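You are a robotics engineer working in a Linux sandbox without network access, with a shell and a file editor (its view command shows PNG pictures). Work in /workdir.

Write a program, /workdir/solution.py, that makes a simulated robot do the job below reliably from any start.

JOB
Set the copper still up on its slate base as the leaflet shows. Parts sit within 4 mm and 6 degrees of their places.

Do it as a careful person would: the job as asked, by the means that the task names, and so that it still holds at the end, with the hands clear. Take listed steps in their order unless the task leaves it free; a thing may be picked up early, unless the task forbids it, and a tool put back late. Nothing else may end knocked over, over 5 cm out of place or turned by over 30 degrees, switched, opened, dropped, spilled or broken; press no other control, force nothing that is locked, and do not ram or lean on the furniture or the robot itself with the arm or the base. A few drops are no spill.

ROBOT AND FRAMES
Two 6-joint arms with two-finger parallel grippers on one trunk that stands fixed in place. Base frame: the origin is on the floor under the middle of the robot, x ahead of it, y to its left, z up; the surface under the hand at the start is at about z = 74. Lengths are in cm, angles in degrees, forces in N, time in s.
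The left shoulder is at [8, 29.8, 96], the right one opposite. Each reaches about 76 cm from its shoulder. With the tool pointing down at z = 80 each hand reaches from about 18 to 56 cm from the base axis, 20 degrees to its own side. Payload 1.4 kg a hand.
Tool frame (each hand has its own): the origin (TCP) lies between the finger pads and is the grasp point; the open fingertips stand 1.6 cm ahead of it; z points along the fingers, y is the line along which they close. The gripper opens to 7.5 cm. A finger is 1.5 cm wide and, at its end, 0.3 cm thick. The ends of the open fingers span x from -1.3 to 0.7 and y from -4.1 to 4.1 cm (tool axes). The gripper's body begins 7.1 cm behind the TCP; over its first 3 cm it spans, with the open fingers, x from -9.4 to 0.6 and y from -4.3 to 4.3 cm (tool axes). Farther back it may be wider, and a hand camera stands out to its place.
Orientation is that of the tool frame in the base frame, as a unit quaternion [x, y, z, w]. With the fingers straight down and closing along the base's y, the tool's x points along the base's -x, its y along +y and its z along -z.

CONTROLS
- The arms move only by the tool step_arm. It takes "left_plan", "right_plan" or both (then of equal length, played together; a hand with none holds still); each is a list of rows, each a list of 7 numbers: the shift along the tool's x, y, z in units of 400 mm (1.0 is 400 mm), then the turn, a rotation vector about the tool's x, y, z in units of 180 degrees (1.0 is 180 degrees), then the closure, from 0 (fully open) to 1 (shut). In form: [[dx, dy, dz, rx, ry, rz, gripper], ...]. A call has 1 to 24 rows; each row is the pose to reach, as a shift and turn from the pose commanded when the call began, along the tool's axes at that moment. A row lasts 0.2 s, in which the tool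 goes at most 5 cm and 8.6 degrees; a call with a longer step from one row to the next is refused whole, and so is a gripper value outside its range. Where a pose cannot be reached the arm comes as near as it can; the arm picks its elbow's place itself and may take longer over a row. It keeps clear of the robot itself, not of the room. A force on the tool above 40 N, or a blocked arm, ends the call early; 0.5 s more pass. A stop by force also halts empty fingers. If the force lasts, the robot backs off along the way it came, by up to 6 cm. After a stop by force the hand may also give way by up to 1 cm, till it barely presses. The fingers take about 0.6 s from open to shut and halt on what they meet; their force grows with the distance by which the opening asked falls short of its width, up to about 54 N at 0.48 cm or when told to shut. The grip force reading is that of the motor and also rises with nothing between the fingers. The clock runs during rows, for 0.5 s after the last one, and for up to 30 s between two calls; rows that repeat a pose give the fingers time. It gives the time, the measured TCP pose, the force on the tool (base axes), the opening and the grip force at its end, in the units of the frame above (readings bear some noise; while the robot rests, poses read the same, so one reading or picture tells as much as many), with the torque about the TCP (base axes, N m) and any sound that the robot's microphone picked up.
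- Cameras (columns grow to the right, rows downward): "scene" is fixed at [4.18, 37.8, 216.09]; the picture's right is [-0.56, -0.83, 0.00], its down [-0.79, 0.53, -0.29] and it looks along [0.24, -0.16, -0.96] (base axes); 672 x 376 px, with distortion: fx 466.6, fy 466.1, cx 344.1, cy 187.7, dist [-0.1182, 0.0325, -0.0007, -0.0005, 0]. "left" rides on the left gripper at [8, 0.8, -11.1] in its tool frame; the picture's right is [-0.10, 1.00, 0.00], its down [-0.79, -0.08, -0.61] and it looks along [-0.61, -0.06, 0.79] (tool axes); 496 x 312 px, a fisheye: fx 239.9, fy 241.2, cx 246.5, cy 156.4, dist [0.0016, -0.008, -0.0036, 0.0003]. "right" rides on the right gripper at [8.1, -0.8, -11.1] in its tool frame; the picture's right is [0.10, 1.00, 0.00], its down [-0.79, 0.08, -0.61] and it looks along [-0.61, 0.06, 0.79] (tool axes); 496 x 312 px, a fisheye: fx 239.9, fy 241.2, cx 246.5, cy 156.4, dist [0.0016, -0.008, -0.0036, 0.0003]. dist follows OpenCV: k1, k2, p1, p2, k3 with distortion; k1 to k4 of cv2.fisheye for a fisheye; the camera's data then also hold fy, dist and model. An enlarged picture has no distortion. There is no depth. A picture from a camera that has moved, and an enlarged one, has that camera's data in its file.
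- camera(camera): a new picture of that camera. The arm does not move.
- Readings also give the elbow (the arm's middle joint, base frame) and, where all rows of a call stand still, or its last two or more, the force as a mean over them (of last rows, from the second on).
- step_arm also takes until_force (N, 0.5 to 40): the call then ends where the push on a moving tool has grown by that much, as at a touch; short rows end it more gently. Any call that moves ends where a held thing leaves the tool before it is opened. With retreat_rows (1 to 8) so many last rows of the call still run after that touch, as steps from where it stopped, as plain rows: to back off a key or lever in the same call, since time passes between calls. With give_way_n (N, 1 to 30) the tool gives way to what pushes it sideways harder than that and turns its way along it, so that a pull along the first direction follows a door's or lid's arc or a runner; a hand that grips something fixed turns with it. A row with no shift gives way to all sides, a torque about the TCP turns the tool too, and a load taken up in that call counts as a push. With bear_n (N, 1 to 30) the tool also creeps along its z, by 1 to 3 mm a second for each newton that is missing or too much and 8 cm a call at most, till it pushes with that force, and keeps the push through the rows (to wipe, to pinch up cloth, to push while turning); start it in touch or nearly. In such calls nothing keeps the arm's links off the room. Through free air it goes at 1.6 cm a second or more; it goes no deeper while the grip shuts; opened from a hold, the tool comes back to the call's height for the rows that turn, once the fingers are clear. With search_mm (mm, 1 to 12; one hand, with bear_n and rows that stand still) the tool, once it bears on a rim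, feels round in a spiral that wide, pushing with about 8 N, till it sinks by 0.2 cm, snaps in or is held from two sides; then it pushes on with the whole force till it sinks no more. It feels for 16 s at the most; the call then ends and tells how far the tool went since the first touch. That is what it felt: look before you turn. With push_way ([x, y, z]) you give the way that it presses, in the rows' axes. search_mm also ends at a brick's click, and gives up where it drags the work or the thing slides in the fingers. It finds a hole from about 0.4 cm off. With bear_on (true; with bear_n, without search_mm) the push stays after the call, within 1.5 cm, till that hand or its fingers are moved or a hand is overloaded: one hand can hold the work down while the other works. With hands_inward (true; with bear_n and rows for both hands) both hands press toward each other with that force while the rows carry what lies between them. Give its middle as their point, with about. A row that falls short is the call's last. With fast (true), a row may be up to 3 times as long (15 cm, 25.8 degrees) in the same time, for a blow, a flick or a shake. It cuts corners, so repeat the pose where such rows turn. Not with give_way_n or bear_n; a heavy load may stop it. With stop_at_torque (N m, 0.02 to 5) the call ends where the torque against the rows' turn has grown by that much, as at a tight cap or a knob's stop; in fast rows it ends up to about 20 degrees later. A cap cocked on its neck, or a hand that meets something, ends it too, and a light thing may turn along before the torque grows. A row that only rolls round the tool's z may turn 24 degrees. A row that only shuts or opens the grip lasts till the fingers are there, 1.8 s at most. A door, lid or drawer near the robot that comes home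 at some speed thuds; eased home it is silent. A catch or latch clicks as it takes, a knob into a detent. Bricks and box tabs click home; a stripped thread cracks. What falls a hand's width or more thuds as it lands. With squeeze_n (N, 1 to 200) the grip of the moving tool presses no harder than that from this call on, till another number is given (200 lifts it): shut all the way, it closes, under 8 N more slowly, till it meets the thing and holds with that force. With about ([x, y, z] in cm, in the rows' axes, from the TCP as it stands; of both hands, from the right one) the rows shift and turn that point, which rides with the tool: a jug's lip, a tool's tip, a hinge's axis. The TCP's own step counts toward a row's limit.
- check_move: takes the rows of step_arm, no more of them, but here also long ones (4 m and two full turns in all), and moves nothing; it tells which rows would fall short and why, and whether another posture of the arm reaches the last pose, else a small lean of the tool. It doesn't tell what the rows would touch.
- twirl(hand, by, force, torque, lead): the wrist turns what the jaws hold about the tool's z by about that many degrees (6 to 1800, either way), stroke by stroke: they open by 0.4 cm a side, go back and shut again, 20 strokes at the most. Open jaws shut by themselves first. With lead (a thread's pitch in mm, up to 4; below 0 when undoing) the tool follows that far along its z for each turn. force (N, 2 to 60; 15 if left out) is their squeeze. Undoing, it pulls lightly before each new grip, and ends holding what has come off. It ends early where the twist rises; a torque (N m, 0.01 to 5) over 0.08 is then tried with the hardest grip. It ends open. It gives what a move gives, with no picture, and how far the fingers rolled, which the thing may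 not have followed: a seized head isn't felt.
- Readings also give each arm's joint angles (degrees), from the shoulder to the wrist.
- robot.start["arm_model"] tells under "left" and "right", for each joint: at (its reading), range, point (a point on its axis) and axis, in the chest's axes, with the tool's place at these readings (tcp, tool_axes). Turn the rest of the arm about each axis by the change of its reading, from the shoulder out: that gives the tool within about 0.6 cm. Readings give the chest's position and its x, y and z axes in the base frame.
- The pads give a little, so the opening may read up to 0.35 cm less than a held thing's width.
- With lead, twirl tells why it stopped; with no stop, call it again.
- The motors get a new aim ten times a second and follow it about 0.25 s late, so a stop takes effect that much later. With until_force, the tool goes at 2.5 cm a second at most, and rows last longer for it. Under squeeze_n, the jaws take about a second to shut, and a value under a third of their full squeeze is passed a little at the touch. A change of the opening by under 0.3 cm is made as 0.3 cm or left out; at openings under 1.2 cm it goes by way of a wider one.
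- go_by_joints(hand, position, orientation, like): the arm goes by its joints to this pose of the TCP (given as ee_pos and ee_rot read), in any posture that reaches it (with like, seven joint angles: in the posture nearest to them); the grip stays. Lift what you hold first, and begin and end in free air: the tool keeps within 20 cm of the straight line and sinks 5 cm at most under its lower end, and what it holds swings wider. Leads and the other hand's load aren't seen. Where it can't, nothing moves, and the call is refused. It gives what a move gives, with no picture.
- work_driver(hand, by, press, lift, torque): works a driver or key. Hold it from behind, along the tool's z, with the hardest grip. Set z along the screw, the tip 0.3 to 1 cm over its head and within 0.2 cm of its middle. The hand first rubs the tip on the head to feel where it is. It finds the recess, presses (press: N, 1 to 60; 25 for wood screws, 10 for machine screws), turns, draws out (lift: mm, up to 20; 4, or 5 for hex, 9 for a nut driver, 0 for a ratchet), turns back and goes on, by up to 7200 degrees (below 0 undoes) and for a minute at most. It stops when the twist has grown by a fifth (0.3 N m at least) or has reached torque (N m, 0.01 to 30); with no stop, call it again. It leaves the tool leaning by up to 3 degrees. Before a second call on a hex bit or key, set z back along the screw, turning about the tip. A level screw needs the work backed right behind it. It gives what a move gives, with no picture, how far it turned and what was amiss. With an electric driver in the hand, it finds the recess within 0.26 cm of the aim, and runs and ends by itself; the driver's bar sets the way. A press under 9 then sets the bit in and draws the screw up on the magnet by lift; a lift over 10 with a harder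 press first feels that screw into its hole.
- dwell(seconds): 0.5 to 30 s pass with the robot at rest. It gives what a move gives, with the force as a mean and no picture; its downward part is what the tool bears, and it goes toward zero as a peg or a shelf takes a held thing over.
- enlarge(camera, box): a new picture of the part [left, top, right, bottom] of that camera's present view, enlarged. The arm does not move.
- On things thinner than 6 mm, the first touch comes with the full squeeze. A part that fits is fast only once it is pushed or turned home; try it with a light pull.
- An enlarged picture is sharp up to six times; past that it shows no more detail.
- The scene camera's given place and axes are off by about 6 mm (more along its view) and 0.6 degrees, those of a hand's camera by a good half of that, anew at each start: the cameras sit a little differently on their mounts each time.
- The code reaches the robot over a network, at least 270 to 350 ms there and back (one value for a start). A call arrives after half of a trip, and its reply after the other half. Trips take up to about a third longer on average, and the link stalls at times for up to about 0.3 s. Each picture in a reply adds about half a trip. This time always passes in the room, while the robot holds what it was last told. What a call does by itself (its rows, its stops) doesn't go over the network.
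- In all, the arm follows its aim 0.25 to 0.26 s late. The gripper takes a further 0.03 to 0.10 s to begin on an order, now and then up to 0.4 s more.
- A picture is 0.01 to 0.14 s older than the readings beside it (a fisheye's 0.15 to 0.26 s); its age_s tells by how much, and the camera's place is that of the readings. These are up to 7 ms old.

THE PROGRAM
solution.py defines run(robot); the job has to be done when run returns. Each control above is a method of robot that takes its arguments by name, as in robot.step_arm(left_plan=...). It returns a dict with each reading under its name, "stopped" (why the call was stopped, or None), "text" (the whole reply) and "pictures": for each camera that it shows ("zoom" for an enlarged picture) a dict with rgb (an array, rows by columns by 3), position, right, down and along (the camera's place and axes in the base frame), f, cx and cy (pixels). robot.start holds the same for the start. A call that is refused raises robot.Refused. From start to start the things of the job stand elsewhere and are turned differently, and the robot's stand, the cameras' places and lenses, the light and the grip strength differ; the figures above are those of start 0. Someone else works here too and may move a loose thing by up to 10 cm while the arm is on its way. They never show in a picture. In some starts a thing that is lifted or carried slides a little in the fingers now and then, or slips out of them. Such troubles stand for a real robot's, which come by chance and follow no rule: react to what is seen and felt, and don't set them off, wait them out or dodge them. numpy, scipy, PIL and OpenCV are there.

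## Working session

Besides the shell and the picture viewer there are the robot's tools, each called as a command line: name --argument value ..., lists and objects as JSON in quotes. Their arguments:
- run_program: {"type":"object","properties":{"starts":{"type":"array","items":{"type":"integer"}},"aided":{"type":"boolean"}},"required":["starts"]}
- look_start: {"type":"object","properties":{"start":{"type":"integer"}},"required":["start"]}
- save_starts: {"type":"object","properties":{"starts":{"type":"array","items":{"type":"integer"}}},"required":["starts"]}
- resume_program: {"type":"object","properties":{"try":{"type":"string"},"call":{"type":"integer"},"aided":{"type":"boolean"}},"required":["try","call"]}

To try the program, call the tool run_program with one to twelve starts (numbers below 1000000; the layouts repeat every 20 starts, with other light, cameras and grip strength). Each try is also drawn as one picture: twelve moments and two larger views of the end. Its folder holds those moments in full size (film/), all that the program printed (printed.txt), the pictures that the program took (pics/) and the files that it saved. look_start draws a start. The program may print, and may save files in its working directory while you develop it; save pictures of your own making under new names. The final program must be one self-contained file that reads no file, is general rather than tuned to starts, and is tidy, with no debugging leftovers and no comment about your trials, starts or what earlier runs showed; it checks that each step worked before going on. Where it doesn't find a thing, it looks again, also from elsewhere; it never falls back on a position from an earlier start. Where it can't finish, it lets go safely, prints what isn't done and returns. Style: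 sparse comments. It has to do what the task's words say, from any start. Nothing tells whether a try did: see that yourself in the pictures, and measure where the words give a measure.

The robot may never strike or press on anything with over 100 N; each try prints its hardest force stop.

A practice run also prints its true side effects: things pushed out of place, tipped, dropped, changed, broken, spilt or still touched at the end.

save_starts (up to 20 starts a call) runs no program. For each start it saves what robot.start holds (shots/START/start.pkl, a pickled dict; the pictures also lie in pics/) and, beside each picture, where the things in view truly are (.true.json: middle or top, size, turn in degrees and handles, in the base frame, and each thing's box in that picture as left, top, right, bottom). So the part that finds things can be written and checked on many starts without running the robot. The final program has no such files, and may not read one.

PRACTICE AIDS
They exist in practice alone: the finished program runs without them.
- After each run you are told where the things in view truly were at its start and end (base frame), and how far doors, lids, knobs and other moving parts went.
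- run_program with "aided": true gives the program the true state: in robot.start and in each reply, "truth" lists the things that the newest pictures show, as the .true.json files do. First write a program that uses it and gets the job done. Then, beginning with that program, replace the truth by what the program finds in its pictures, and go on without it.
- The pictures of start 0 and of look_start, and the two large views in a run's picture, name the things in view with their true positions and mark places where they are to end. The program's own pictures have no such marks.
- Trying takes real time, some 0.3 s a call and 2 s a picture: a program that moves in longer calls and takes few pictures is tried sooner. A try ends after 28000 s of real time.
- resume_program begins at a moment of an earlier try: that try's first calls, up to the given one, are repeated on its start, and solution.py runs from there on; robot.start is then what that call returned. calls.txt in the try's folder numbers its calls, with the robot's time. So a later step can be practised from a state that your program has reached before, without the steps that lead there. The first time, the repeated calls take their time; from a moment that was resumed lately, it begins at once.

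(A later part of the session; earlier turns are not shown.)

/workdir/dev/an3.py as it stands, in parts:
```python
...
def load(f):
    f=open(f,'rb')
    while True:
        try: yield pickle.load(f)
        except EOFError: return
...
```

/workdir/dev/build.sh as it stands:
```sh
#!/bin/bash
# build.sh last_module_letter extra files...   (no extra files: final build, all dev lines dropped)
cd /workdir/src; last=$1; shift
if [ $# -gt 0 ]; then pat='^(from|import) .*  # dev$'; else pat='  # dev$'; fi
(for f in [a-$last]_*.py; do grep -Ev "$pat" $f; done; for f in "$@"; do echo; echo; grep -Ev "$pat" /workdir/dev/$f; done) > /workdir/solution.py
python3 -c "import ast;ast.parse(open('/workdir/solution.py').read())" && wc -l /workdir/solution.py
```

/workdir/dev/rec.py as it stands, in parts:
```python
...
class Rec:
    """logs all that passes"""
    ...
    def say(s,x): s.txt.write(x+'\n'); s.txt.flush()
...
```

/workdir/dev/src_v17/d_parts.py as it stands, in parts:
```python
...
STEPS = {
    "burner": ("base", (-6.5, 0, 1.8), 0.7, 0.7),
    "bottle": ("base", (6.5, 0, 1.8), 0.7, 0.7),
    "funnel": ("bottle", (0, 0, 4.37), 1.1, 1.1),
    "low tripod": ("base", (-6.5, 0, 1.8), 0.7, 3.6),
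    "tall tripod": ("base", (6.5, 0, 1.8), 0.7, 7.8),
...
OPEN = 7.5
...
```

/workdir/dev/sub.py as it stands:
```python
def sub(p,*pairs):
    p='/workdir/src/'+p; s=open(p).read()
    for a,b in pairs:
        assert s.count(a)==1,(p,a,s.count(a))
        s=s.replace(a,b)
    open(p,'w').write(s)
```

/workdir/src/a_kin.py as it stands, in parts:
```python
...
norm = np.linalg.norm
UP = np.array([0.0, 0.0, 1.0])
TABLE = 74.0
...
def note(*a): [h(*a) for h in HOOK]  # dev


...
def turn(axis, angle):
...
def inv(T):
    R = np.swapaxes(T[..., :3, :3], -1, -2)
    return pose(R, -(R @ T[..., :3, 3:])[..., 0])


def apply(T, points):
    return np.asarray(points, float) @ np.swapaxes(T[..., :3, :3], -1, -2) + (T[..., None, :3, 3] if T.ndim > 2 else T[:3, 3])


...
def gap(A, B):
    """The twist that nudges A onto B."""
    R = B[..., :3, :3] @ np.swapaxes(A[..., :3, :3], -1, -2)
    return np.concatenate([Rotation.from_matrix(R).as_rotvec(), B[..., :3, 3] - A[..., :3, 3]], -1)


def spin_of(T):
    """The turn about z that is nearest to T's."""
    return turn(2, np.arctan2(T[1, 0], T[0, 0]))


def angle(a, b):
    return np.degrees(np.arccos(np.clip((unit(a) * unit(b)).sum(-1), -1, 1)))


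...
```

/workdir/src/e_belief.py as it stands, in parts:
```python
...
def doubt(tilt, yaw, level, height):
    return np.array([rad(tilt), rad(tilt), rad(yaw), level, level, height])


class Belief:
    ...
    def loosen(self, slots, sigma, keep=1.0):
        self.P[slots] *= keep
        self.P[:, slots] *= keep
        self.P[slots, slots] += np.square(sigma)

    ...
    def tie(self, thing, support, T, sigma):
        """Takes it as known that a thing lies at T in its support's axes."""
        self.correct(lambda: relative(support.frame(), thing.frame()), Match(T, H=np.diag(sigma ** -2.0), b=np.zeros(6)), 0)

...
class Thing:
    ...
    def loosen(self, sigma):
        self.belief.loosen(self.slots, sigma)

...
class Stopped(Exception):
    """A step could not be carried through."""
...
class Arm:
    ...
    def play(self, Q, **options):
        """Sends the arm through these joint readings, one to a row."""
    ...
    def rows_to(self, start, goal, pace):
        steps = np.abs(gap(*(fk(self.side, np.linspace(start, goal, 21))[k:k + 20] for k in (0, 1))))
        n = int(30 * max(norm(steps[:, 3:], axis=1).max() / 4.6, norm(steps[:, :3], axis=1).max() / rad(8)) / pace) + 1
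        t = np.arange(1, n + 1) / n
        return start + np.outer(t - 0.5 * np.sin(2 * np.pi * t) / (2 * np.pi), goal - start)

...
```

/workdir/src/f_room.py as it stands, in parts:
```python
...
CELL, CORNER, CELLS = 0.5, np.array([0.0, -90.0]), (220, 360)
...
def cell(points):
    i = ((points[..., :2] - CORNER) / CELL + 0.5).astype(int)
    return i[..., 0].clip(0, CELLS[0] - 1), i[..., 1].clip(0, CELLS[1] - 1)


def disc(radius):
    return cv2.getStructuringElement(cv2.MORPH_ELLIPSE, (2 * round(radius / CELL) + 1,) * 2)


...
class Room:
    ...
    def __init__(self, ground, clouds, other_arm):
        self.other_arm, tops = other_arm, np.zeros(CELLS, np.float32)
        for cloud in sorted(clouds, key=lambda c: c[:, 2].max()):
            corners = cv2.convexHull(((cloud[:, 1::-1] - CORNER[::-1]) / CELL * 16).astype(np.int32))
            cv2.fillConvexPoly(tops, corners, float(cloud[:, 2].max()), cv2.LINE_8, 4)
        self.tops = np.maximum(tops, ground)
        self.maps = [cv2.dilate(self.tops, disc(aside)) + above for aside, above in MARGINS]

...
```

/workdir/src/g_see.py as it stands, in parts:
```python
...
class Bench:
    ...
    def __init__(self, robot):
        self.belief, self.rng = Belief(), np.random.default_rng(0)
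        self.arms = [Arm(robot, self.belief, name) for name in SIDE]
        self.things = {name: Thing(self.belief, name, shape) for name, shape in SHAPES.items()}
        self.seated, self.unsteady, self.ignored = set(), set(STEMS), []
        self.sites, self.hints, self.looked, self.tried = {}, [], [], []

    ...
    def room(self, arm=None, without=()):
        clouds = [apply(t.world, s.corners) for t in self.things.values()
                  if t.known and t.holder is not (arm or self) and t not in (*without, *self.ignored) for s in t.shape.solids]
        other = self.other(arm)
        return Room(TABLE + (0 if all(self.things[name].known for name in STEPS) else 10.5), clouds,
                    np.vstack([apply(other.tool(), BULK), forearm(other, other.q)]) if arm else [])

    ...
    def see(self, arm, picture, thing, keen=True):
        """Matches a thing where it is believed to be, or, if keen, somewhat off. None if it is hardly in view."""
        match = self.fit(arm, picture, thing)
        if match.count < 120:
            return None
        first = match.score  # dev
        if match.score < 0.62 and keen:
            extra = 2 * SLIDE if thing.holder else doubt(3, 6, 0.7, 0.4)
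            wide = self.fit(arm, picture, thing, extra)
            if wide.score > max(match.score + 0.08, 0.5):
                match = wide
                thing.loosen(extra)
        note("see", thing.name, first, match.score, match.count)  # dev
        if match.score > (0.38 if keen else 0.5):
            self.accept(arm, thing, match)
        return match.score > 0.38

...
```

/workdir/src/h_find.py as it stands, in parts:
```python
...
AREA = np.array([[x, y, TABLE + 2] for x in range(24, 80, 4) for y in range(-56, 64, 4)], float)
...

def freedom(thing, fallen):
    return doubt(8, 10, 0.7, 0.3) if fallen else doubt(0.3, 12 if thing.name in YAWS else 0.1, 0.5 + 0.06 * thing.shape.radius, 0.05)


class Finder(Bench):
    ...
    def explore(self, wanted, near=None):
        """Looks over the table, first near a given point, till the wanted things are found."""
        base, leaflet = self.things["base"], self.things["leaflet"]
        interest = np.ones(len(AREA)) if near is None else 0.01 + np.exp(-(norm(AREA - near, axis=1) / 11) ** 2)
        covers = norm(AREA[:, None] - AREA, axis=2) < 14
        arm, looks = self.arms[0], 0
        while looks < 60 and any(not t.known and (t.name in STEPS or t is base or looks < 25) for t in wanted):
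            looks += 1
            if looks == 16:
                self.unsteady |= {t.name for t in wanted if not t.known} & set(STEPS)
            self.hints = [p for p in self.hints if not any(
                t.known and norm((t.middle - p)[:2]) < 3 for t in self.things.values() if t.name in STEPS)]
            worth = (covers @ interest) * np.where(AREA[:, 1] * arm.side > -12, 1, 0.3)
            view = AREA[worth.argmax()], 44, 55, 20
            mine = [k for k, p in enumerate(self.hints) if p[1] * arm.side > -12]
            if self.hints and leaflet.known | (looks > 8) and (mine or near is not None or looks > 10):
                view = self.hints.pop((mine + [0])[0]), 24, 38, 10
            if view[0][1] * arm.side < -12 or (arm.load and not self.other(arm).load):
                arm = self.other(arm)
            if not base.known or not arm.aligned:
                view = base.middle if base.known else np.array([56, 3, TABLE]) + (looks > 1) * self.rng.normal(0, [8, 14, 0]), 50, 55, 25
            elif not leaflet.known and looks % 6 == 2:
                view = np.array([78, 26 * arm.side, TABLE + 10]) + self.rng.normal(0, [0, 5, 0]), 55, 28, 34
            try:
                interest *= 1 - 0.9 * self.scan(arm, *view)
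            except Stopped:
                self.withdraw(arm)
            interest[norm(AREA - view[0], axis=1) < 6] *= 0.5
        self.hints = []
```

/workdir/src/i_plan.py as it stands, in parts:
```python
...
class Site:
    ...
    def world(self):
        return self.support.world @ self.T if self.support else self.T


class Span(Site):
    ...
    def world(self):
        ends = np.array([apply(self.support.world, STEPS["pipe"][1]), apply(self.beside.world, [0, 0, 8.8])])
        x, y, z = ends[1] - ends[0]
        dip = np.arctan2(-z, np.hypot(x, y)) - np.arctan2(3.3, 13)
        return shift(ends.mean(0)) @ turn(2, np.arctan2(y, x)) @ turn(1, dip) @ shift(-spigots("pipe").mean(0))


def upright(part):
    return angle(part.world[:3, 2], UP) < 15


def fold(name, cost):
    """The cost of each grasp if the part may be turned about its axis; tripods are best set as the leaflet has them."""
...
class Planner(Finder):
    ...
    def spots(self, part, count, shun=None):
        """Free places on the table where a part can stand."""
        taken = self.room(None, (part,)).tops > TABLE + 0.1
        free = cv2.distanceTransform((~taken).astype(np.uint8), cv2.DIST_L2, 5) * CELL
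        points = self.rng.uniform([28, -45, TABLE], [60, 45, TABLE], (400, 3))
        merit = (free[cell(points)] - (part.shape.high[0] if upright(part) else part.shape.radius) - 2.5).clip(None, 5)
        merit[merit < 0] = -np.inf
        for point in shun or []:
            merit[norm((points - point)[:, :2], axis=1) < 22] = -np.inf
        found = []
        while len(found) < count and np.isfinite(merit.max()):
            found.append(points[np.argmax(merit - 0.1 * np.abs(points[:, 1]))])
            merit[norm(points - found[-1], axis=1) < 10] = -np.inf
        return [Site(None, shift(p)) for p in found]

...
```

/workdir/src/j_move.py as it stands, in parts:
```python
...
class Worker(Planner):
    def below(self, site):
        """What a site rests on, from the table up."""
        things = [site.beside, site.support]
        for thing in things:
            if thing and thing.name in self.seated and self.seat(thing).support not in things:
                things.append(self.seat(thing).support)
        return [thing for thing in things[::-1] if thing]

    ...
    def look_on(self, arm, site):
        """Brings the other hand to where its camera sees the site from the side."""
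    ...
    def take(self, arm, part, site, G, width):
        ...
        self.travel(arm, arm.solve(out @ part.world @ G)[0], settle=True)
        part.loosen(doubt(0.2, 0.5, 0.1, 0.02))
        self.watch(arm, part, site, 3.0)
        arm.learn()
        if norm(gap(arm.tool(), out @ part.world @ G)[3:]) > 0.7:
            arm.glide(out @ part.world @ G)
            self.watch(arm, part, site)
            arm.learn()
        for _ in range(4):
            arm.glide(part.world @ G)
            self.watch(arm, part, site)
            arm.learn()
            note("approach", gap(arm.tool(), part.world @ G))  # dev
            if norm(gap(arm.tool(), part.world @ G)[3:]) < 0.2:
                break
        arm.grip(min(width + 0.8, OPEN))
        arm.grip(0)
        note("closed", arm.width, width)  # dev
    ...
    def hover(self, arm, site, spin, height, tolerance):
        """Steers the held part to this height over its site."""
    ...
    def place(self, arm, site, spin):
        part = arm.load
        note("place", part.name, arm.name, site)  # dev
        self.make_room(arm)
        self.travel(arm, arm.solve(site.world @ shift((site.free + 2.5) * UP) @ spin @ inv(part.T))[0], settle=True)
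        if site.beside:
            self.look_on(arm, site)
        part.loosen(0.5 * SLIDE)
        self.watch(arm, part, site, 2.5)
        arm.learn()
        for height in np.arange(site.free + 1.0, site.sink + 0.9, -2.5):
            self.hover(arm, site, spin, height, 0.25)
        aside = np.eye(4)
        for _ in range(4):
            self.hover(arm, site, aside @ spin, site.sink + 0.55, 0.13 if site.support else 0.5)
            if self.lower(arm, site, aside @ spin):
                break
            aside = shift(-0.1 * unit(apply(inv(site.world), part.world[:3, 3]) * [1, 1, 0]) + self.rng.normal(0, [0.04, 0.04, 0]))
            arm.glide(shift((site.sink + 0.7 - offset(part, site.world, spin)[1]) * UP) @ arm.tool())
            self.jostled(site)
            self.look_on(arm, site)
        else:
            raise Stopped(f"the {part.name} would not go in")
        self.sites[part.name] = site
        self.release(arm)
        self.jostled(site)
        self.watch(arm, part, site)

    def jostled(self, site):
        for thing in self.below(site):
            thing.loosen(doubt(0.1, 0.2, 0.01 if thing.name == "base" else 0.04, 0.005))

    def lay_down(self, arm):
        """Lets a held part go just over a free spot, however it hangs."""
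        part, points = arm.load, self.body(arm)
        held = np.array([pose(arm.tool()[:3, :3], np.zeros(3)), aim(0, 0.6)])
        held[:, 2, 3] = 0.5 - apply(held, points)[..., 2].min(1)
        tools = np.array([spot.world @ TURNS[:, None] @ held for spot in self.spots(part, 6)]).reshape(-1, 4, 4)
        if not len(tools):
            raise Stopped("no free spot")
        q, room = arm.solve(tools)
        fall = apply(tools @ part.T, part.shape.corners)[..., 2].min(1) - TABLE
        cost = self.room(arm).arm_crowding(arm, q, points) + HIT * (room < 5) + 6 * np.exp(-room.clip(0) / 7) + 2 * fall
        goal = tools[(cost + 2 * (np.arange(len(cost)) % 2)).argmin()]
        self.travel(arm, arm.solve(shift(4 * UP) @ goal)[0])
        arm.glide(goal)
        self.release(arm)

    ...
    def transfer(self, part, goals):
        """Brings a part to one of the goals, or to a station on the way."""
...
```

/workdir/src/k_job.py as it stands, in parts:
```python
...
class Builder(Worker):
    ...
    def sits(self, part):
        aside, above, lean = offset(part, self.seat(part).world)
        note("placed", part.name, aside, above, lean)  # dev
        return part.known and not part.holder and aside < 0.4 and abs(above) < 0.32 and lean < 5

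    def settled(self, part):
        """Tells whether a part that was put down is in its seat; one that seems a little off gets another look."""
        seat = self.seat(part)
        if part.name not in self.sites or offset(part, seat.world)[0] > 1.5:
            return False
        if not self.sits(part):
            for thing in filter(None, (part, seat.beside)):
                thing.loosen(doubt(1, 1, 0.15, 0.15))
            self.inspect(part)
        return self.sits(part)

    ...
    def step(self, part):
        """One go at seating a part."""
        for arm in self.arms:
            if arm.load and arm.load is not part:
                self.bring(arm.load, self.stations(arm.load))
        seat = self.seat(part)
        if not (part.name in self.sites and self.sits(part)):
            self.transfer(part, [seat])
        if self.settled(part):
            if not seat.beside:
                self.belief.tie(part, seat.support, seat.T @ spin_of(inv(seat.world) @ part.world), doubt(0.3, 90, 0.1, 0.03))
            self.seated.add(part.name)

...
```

```bash
cd /workdir/dev; cat e9.py names.py ops.py rec.py sum.sh dry.sh fk8.py
```

```text
from rec import *  # dev
job=run
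def run(robot):
    R=Rec(robot)
    try: job(R)
    except Exception: R.say(traceback.format_exc()); print('CRASH',traceback.format_exc()[-300:])
    print(round(R.t),round(time.process_time()))
import sys; sys.path.insert(0,'/workdir/src')  # dev
from k_job import *  # dev
NAMES={'leaflet':'leaflet','slate base':'base','pipe rest':'rest','parts block':'block','spirit burner':'burner','blue bottle':'bottle','bottle funnel':'funnel','low tripod':'low tripod','tall tripod':'tall tripod','copper pot':'pot','cooling bucket':'bucket','steam plate':'steam plate','cooling coil':'coil','copper column':'column','lavender basket':'basket','copper dome':'dome','swan-neck pipe':'pipe','dial thermometer':'thermometer'}
def truth_poses(tr):
    out={}
    for t in tr:
        if t['name'] in NAMES and t['tilt']<3: out[NAMES[t['name']]]=shift([*t['centre'][:2],t['foot_top_z'][0]])@turn(2,rad(t['yaw']))
    if 'pipe' in out and 'rest' not in out: out['rest']=shift([0,0,-.4])@out['pipe']
    if 'rest' in out and 'pipe' not in out: out['pipe']=shift([0,0,.4])@out['rest']
    return out
from names import *  # dev
def record_ops(put):
    """logs the belief's operations, so that the filter can be run again offline"""
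    depth=[0]
    def wrap(cls,name,enc,after=False):
        f=getattr(cls,name); f=getattr(f,'orig',f)
        def g(s,*a,**k):
            top=not depth[0]; depth[0]+=1
            if top and not after: put('op',name,*enc(s,*a,**k))
            try: return f(s,*a,**k)
            finally:
                depth[0]-=1
                if top and after: put('op',name,*enc(s,*a,**k))
        g.orig=f; setattr(cls,name,g)
    wrap(Thing,'put',lambda s,T,sg:(s.name,T,sg)); wrap(Thing,'loosen',lambda s,sg:(s.name,sg)); wrap(Thing,'pass_to',lambda s,a:(s.name,a and a.name))
    wrap(Bench,'see',lambda s,a,p,t,*r,**k:(a.name,t.name,r,k)); wrap(Bench,'regard',lambda s,a,p,m,*f:(a.name,[t.name for t in m if t],*f)); wrap(Bench,'gauge',lambda s,a:(a.name,),True)
    wrap(Belief,'tie',lambda s,a,b,T,sg:(a.name,b.name,T,sg))
    wrap(Bench,'accept',lambda s,a,t,m:(a.name,t.name,m.__dict__)); wrap(Bench,'relock',lambda s,a:(a.name,),True)
from ops import *  # dev
import pickle,time,traceback
if 'HOOK' not in globals():
    HOOK=[]
    def note(*a): [h(*a) for h in HOOK]
class Rec:
    """logs all that passes"""
    def __init__(s,robot):
        s.r=robot; s.start=robot.start; s.Refused=robot.Refused; s.f=open('log.pkl','wb'); s.txt=open('log.txt','w'); s.n=0; s.np=0; s.t=0; s.truth=robot.start.get('truth'); HOOK[:]=[s.note]; s.line=''
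        s.put('start',{k:v for k,v in robot.start.items()}); record_ops(s.put)
    def put(s,*a): pickle.dump(a,s.f); s.f.flush()
    def say(s,x): s.txt.write(x+'\n'); s.txt.flush()
    def step_arm(s,**k):
        r=s.r.step_arm(**k); s.n+=1; s.t=r.get('t',0); s.put('step',s.n,k,{a:b for a,b in r.items() if a not in('pictures','text','truth')})
        if r['stopped']: s.say(f"  STOP call {s.n}: {r['stopped']} | {r['text'][:80]!r}")
        if 'sound' in r.get('text','').lower() or 'heard' in r.get('text','').lower(): s.say('  SOUND '+' '.join(l for l in r['text'].split('\n') if 'sound' in l.lower() or 'heard' in l.lower())[:100])
        return r
    def enlarge(s,**k):
        r=s.r.enlarge(**k); s.n+=1; s.np+=1; z=dict(r['pictures']['zoom']); s.truth=r.get('truth')
        z['rgb']=cv2.imencode('.jpg',z['rgb'][...,::-1],[1,97,cv2.IMWRITE_JPEG_SAMPLING_FACTOR,cv2.IMWRITE_JPEG_SAMPLING_FACTOR_444])[1]; s.put('pic',s.np,k,z,s.truth); return r
    def note(s,k,*a):
        f=lambda v:' '.join(f'{x:.2f}' for x in np.ravel(v))
        if k=='see': s.line+=f' {a[0][:6]}:{a[2]*100:.0f}'+(f'({a[1]*100:.0f})' if a[1]!=a[2] else '')
        elif k=='looked':
            b,arm=a; s.put('state',s.np,dict(arm=arm.name,q=arm.q,e=arm.e,width=arm.width,cam=arm.camera(),tool=arm.tool(),tools={x.name:(x.tool(),x.width) for x in b.arms},things={n:t.world for n,t in b.things.items() if t.known},line=s.line))
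            s.say(f'   p{s.np} c{s.n}{s.line}'); s.line=''
        elif k=='pick': s.say(f'PICK {a[0]} {a[1]} tilt {angle(a[2][:3,2],-UP):.0f} t={s.t:.0f} c{s.n} cpu {time.process_time():.0f}')
        elif k=='place': s.say(f'PLACE {a[0]} {a[1]} on {a[2].support and a[2].support.name} t={s.t:.0f} c{s.n}')
        elif k=='trouble': s.say(f'TROUBLE {a[0]} t={s.t:.0f} c{s.n}')
        elif k=='approach': s.say('     appr '+f(a[0][3:]))
        else: s.say('     '+k+' '+' '.join(x if isinstance(x,str) else str(int(x)) if isinstance(x,(bool,np.bool_)) else f(x) for x in a))
#!/bin/bash
# sum.sh run.start : short digest of a log
for n in "$@"; do d=/workdir/runs/$(printf %03d ${n%.*})_start${n#*.}; echo "== $n"
python3 - $d <<'P'
import sys,re
out=[]; low=0
for l in open(sys.argv[1]+'/log.txt'):
    w=l.split()
    if not w: continue
    if w[0]=='PICK':
        m=re.match(r'PICK (.*) (left|right) tilt (\d+) t=(\d+) c(\d+)',l); out.append(f"{'' if out else 't='+m[4]+' '}{m[1][:5]}{m[2][0].upper()}{m[3]}")
    elif w[0]=='PLACE' and 'on None' in l or w[0]=='PLACE' and re.search('on (rest|block)',l): out.append('>st')
    elif w[0]=='TROUBLE': out.append('\n  !'+l[8:].strip()+'\n ')
    elif w[0] in('STOP','SOUND','relock','dropped','blocker','Traceback'): out.append('['+' '.join(w)[:60]+']')
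    elif w[0]=='placed':
        a,b,c=map(float,w[-3:])
        if a<3 and (a>.25 or abs(b)>.2 or c>3) and out[-1]!=f'({a},{b},{c})': out.append(f'({a},{b},{c})')
    elif w[0]=='hover': low=0
    elif w[0]=='lower':
        low+=1
        if float(w[2])>.5 or float(w[3])>float(w[1])+.65: out.append('miss')
print(' '.join(out))
P
done
cd /workdir/dev; (timeout 560 python3 fk8.py 0 1 2 3 4 5 6 7 8 9 > /tmp/o1 2>&1 &) ; timeout 560 python3 fk8.py 10 11 12 13 14 15 16 17 18 19 > /tmp/o2 2>&1; while pgrep -f fk8.py >/dev/null; do sleep 1; done; cat /tmp/o1 /tmp/o2 | grep -v "is set up" | sed -E 's/burne. bottl. funne.//; s/low t. tall . pot. bucke. steam.//; s/colum. baske. dome.//; s/\{.*\}//; s/ +[0-9]+s [0-9]+ [0-9]+ [0-9]+ slack [-0-9.]+ +//'| cut -c1-200
# dry run with perception patched to the truth
from fake import *
import time,os
def dry(k):
    r=Fake(k); TR=truth_poses(r.start['truth']); out=[]
    if k%20==11:
        TR['coil']=shift([46.5,-10.2,76.34])@turn(2,rad(8))@turn(1,rad(90)); TR['block']=shift([40.9,-15.5,74])@turn(2,rad(-82))
    HOOK[:]=[lambda k,*a: out.append(f'{k} '+' '.join(x if isinstance(x,str) else f'{x:.1f}' for x in a if isinstance(x,(str,float)))) if k in('slack','blocker','trouble','pull') else None]
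    def identify(s,arm,pic,things,close):
        s.colours(arm,pic)
        for t in things:
            if not t.known and t.name=='thermometer' and t.name in s.unsteady and norm(t.T[:3,3])>0: TR[t.name]=shift([*t.T[:2,3],74])@spin_of(s.arms[1].tool()@FLIP)@shift([0,0,0])@resting(t.name,True)[int(os.environ.get('H',0))]
            if not t.known and t.name in TR and s.shown(arm,pic,t,inv(arm.camera())@TR[t.name])>.8: t.put(TR[t.name],doubt(.1,.5,.03,.02))
    Finder.identify=identify; Bench.see=lambda s,a,p,t,keen=True:True; Bench.gauge=lambda s,a:True
    g=Arm.grip
    def grip(s,w,squeeze=25.):
        g(s,w,squeeze)
        if w==0: s.width=cur[0]-.1
    tk=Worker.take; cur=[0]
    def take(s,arm,part,site,G,w): cur[0]=w; out.append(part.name[:5]+arm.name[0].upper()); tk(s,arm,part,site,G,w)
    Arm.grip=grip; Worker.take=take
    lo=Worker.look_on
    def look_on(s,arm,site): lo(s,arm,site); o=s.other(arm); out.append(f'[{int(o.onlooking)} {angle(site.world[:3,3]-o.camera()[:3,3],site.world[:3,0]):.0f} {norm(site.world[:3,3]-o.camera()[:3,3]):.0f}]')
    Worker.look_on=look_on; t=time.time()
    try: run(r)
    finally: Arm.grip=g; Worker.take=tk; Worker.look_on=lo; print(k,set(SHAPES)-set(TR),f'{time.time()-t:.0f}s',r.n,r.np,f'{r.t:.0f}',' '.join(out),flush=True)
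for k in sys.argv[1:]: dry(int(k))
```

```bash
cd /workdir/dev; rm -rf src_v18; cp -r ../src src_v18; python3 - <<'E'
from sub import sub
sub('f_room.py',
('''def disc(radius):''','''def cover(grid, cloud, value):
    corners = cv2.convexHull(((cloud[:, 1::-1] - CORNER[::-1]) / CELL * 16).astype(np.int32))
    return cv2.fillConvexPoly(grid, corners, float(value), cv2.LINE_8, 4)


def disc(radius):'''),
('''            corners = cv2.convexHull(((cloud[:, 1::-1] - CORNER[::-1]) / CELL * 16).astype(np.int32))
            cv2.fillConvexPoly(tops, corners, float(cloud[:, 2].max()), cv2.LINE_8, 4)
''','''            cover(tops, cloud, cloud[:, 2].max())
'''))
sub('g_see.py',
('''self.sites, self.hints, self.looked, self.tried = {}, [], [], []''','''self.sites, self.hints, self.looked, self.tried, self.footing = {}, [], [], [], []'''),
('''        if match.score < 0.62 and keen:''','''        steady = thing.name in self.seated
        if keen and match.score < (0.38 if steady else 0.62):'''),
('''max(match.score + 0.08, 0.5):''','''max(match.score + 0.08, 0.6 if steady else 0.5):'''))
sub('h_find.py',
('''            interest[norm(AREA - view[0], axis=1) < 6] *= 0.5
        self.hints = []
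''','''            interest[norm(AREA - view[0], axis=1) < 6] *= 0.5
        self.hints = []
        self.footing += [apply(t.world, t.shape.corners) for t in wanted if t.known and upright(t)]
        self.orient_rest()

    def orient_rest(self):
        """The pipe hides the rest's post, and tells at which end it is."""
        rest, pipe = self.things["rest"], self.things["pipe"]
        twist = gap(rest.T @ turn(2, np.pi), pipe.world)
        if rest.known and pipe.known and norm(twist[:3]) < 0.3 and norm(twist[3:]) < 2:
            note("flipped")  # dev
            rest.T = rest.T @ turn(2, np.pi)
            rest.loosen(doubt(0.1, 1, 0.2, 0.02))
'''),
('''def freedom(thing, fallen):''','''def upright(thing):
    return angle(thing.world[:3, 2], UP) < 15


def freedom(thing, fallen):'''))
sub('i_plan.py',
('''def upright(part):
    return angle(part.world[:3, 2], UP) < 15


''',''),
('''        """Free places on the table where a part can stand."""
        taken = self.room(None, (part,)).tops > TABLE + 0.1
        free = cv2.distanceTransform((~taken).astype(np.uint8), cv2.DIST_L2, 5) * CELL
        points = self.rng.uniform([28, -45, TABLE], [60, 45, TABLE], (400, 3))
        merit = (free[cell(points)] - (part.shape.high[0] if upright(part) else part.shape.radius) - 2.5).clip(None, 5)
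''','''        """Free places for a part, within the stretch of table on which things have been seen to stand."""
        table = cover(np.zeros(CELLS, np.uint8), np.vstack(self.footing), 1)
        bare = np.uint8(self.room(None, (part,)).tops < TABLE + 0.1)
        inside, free = (cv2.distanceTransform(mask, cv2.DIST_L2, 5) * CELL for mask in (table, bare))
        points = self.rng.uniform([28, -45, TABLE], [60, 45, TABLE], (800, 3))
        size = part.shape.high[0] if upright(part) else part.shape.radius
        merit = np.minimum(free[cell(points)] - size - 2.5, 3 * (inside[cell(points)] - size)).clip(None, 5)
'''))
sub('j_move.py',
('''        for _ in range(4):
            self.hover(arm, site, aside @ spin, site.sink + 0.55''','''        for miss in range(4):
            self.hover(arm, site, aside @ spin, site.sink + 0.55'''),
('''            self.jostled(site)
            self.look_on(arm, site)
''','''            self.jostled(site)
            for thing in self.below(site)[1:] if miss == 1 else []:
                thing.loosen(doubt(5, 1, 1, 0.5))
                self.pin(thing)
            self.look_on(arm, site)
'''),
('''    def lay_down(self, arm):''','''    def pin(self, part):
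        """Takes a part to be right in its seat."""
        seat = self.seat(part)
        if not seat.beside:
            self.belief.tie(part, seat.support, seat.T @ spin_of(inv(seat.world) @ part.world), doubt(0.3, 90, 0.1, 0.03))

    def lay_down(self, arm):'''))
sub('k_job.py',
('''        seat = self.seat(part)
        if not (part.name in self.sites and self.sits(part)):
            self.transfer(part, [seat])
        if self.settled(part):
            if not seat.beside:
                self.belief.tie(part, seat.support, seat.T @ spin_of(inv(seat.world) @ part.world), doubt(0.3, 90, 0.1, 0.03))
''','''        if not (part.name in self.sites and self.sits(part)):
            self.transfer(part, [self.seat(part)])
        if self.settled(part):
            self.pin(part)
'''))
E
cat fake.py; cat ../runs/018_start54/calls.txt | head -5; ls ../runs/018_start54 ../runs/018_start54/film
```

```text
# kinematic stand-in for the robot: no pictures
from names import *
import pickle
class Fake:
    Refused=ValueError
    def __init__(s,k):
        s.start=pickle.load(open(f'/workdir/shots/{k}/start.pkl','rb')); s.r={k:v for k,v in s.start.items() if k!='pictures'}; s.t=0; s.n=0; s.np=0
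        s.T={h:pose(Rotation.from_quat(s.r[h+'_ee_rot']).as_matrix(),s.r[h+'_ee_pos']) for h in SIDE}
        s.mount={h:inv(s.T[h])@camera_pose(s.start['pictures'][h]) for h in SIDE}
        import json,glob
        tr={}
        for f in glob.glob(f'/workdir/shots/{k}/pics/*.true.json'):
            j=json.load(open(f)); j=j if isinstance(j,list) else j['things']
            for t in j: tr[t['name']]=t
        s.start['truth']=list(tr.values())
    def step_arm(s,**k):
        for h in SIDE:
            if h+'_plan' not in k: continue
            rows=np.array(k[h+'_plan']); assert 1<=len(rows)<=24
            P=nudge(np.eye(4),np.hstack([rows[:,3:6]*np.pi,rows[:,:3]*40])); d=gap(np.concatenate([[np.eye(4)],P[:-1]]),P)
            assert norm(d[:,3:],axis=1).max()<5 and norm(d[:,:3],axis=1).max()<rad(8.6),d
            q,sl=ik(SIDE[h],s.T[h]@P); assert (sl>0).all() and (q>Q_LO-.01).all() and (q<Q_HI+.01).all(),(np.degrees(q),sl)
            s.T[h]=s.T[h]@P[-1]; s.r[h+'_ee_pos']=s.T[h][:3,3]; s.r[h+'_ee_rot']=Rotation.from_matrix(s.T[h][:3,:3]).as_quat(); s.r[h+'_width']=7.5*(1-rows[-1,6]); s.t+=.2*len(rows)+.8; s.n+=1
        return dict(s.r,stopped=None)
    def enlarge(s,camera,box):
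        C=s.T[camera]@s.mount[camera]; s.np+=1
        return dict(pictures=dict(zoom=dict(rgb=np.zeros((496,496,3),'u1'),position=C[:3,3],right=C[:3,0],down=C[:3,1],along=C[:3,2],f=400,cx=248,cy=248)),truth=s.start['truth'])
1 2.9 s step_arm
2 3.3 s enlarge
3 6.6 s step_arm
4 6.9 s enlarge
5 11.8 s step_arm
../runs/018_start54:
calls.txt
film
film.png
log.pkl
log.txt
pics
printed.txt
solution.py

../runs/018_start54/film:
00_0s.png
01_42s.png
02_79s.png
03_121s.png
04_173s.png
05_248s.png
06_349s.png
07_485s.png
08_669s.png
09_787s.png
10_931s.png
11_1038s.png
```

```bash
cd /workdir/dev; python3 - <<'E'
from sub import sub
sub('j_move.py',
('''            self.jostled(site)
            for thing in self.below(site)[1:] if miss == 1 else []:
                thing.loosen(doubt(5, 1, 1, 0.5))
                self.pin(thing)
''','''            self.jostled(site, afresh=miss == 1)
'''),
('''        return [thing for thing in things[::-1] if thing]''','''        return [thing for thing in self.things.values() if thing in things]'''),
('''    def jostled(self, site):
        for thing in self.below(site):
            thing.loosen(doubt(0.1, 0.2, 0.01 if thing.name == "base" else 0.04, 0.005))
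''','''    def jostled(self, site, afresh=False):
        """Allows for a shift of what is under a site; afresh, forgets what was seen of the seated parts there."""
        for thing in self.below(site):
            thing.loosen(doubt(0.1, 0.2, 0.01 if thing.name == "base" else 0.04, 0.005))
            if afresh and thing.name in self.seated:
                thing.loosen(doubt(5, 1, 1, 0.5))
                self.pin(thing)
'''))
E
grep -h -B1 -A3 "STOP call" ../runs/01[4-8]*/log.txt | grep -E "STOP|dropped" | cut -c1-200; grep -l dropped ../runs/*/log.txt; bash dry.sh
```

```text
  STOP call 85: stopped in row 9 (left hand): the held thing left the tool; the commanded pose is now the measured one | 't: 234.8\nleft_ee_pos: [40.41, -22.85, 86.69]\nleft_ee_rot: [0.647, 0.622, -0.
     dropped bottle
  STOP call 256: stopped in row 10 (left hand): the held thing left the tool; the commanded pose is now the measured one | 't: 517.2\nleft_ee_pos: [53.16, -8.93, 91.93]\nleft_ee_rot: [0.318, 0.829, -0
     dropped bucket
  STOP call 329: stopped in row 6 (right hand): the held thing left the tool; the commanded pose is now the measured one | 't: 697.9\nleft_ee_pos: [27.86, 50.79, 105.35]\nleft_ee_rot: [-0.394, 0.899, 
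     dropped coil
../runs/017_start51/log.txt
../runs/018_start44/log.txt
../runs/018_start56/log.txt
0coilL  pipeR [1 144 40] thermR
1coilR  pipeL [1 121 33] thermL
2coilR  pipeL [1 94 32] thermR
3coilR  pipeR [1 102 31] thermR
4coilL  pipeL [1 83 31] thermR thermL
5coilR  pipeL [1 138 32] thermL
6baseR pull 1.5 pull -0.0  low tL low tR tall R potL potR buckeR steamL steamR coilR  pipeR [1 127 33] thermL thermR
7coilR  pipeL [1 93 33] thermR
8baseR pull 7.5 pull -0.0   coilR  pipeL [1 77 34] thermL
9coilR  pipeL [1 110 32] thermR
10coilR  pipeR [1 120 33] thermR thermL
11coilR  pipeL [1 77 35] thermL
12burneL bottlL blocker bucket buckeR funneR  coilL  pipeL [1 105 33] thermL
13coilR  pipeL [1 67 31] thermR
14steamR coilR  pipeL pipeR [1 109 34] thermR
15baseL pull 3.0 pull -0.0   coilR  pipeL [1 91 30] thermL
16coilR  pipeR [1 67 33] thermR thermL
17coilL  pipeL [1 30 32] thermR thermL
18coilL  pipeR [1 113 32] thermL
19coilR  pipeL [1 111 32] thermR thermL
```

```bash
cd /workdir/dev; cat > e10.py <<'E'
from rec import *  # dev
job=run
CHANCE=dict.fromkeys(STEPS,0.25)|{'pipe':0.45,'thermometer':0.35}
def run(robot):
    R=Rec(robot)
    rng=np.random.default_rng(int(abs(robot.start['left_ee_pos'][0])*1000)+int(abs(robot.start['right_ee_pos'][1])*100))
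    todo={n for n in STEPS if rng.random()<CHANCE[n]}; R.say('TODO '+' '.join(todo))
    follow=getattr(Arm.follow,'orig',Arm.follow)
    def f(s,path,settle=False):
        if not (settle and s.load and s.load.name in todo): return follow(s,path,settle)
        todo.discard(s.load.name); path=[s.aimed,*path]
        Q=np.vstack([s.rows_to(a,b,0.7) for a,b in zip(path,path[1:])]); k=max(min(int(rng.integers(4,9)),len(Q)-4),1); Q=Q[:k+3]
        s.trust,s.onlooking=0,False
        s.closure=np.where(np.arange(len(Q))<k,1.0,max(1-(s.span+2.5)/OPEN,0))
        try: s.play(Q)
        finally: s.closure=1.0
        raise Stopped('induced')
    f.orig=follow; Arm.follow=f
    try: job(R)
    except Exception: R.say(traceback.format_exc()); print('CRASH',traceback.format_exc()[-300:])
    print(round(R.t),round(time.process_time()))
E
./build.sh k names.py ops.py rec.py e10.py
```

```text
2082 /workdir/solution.py
```

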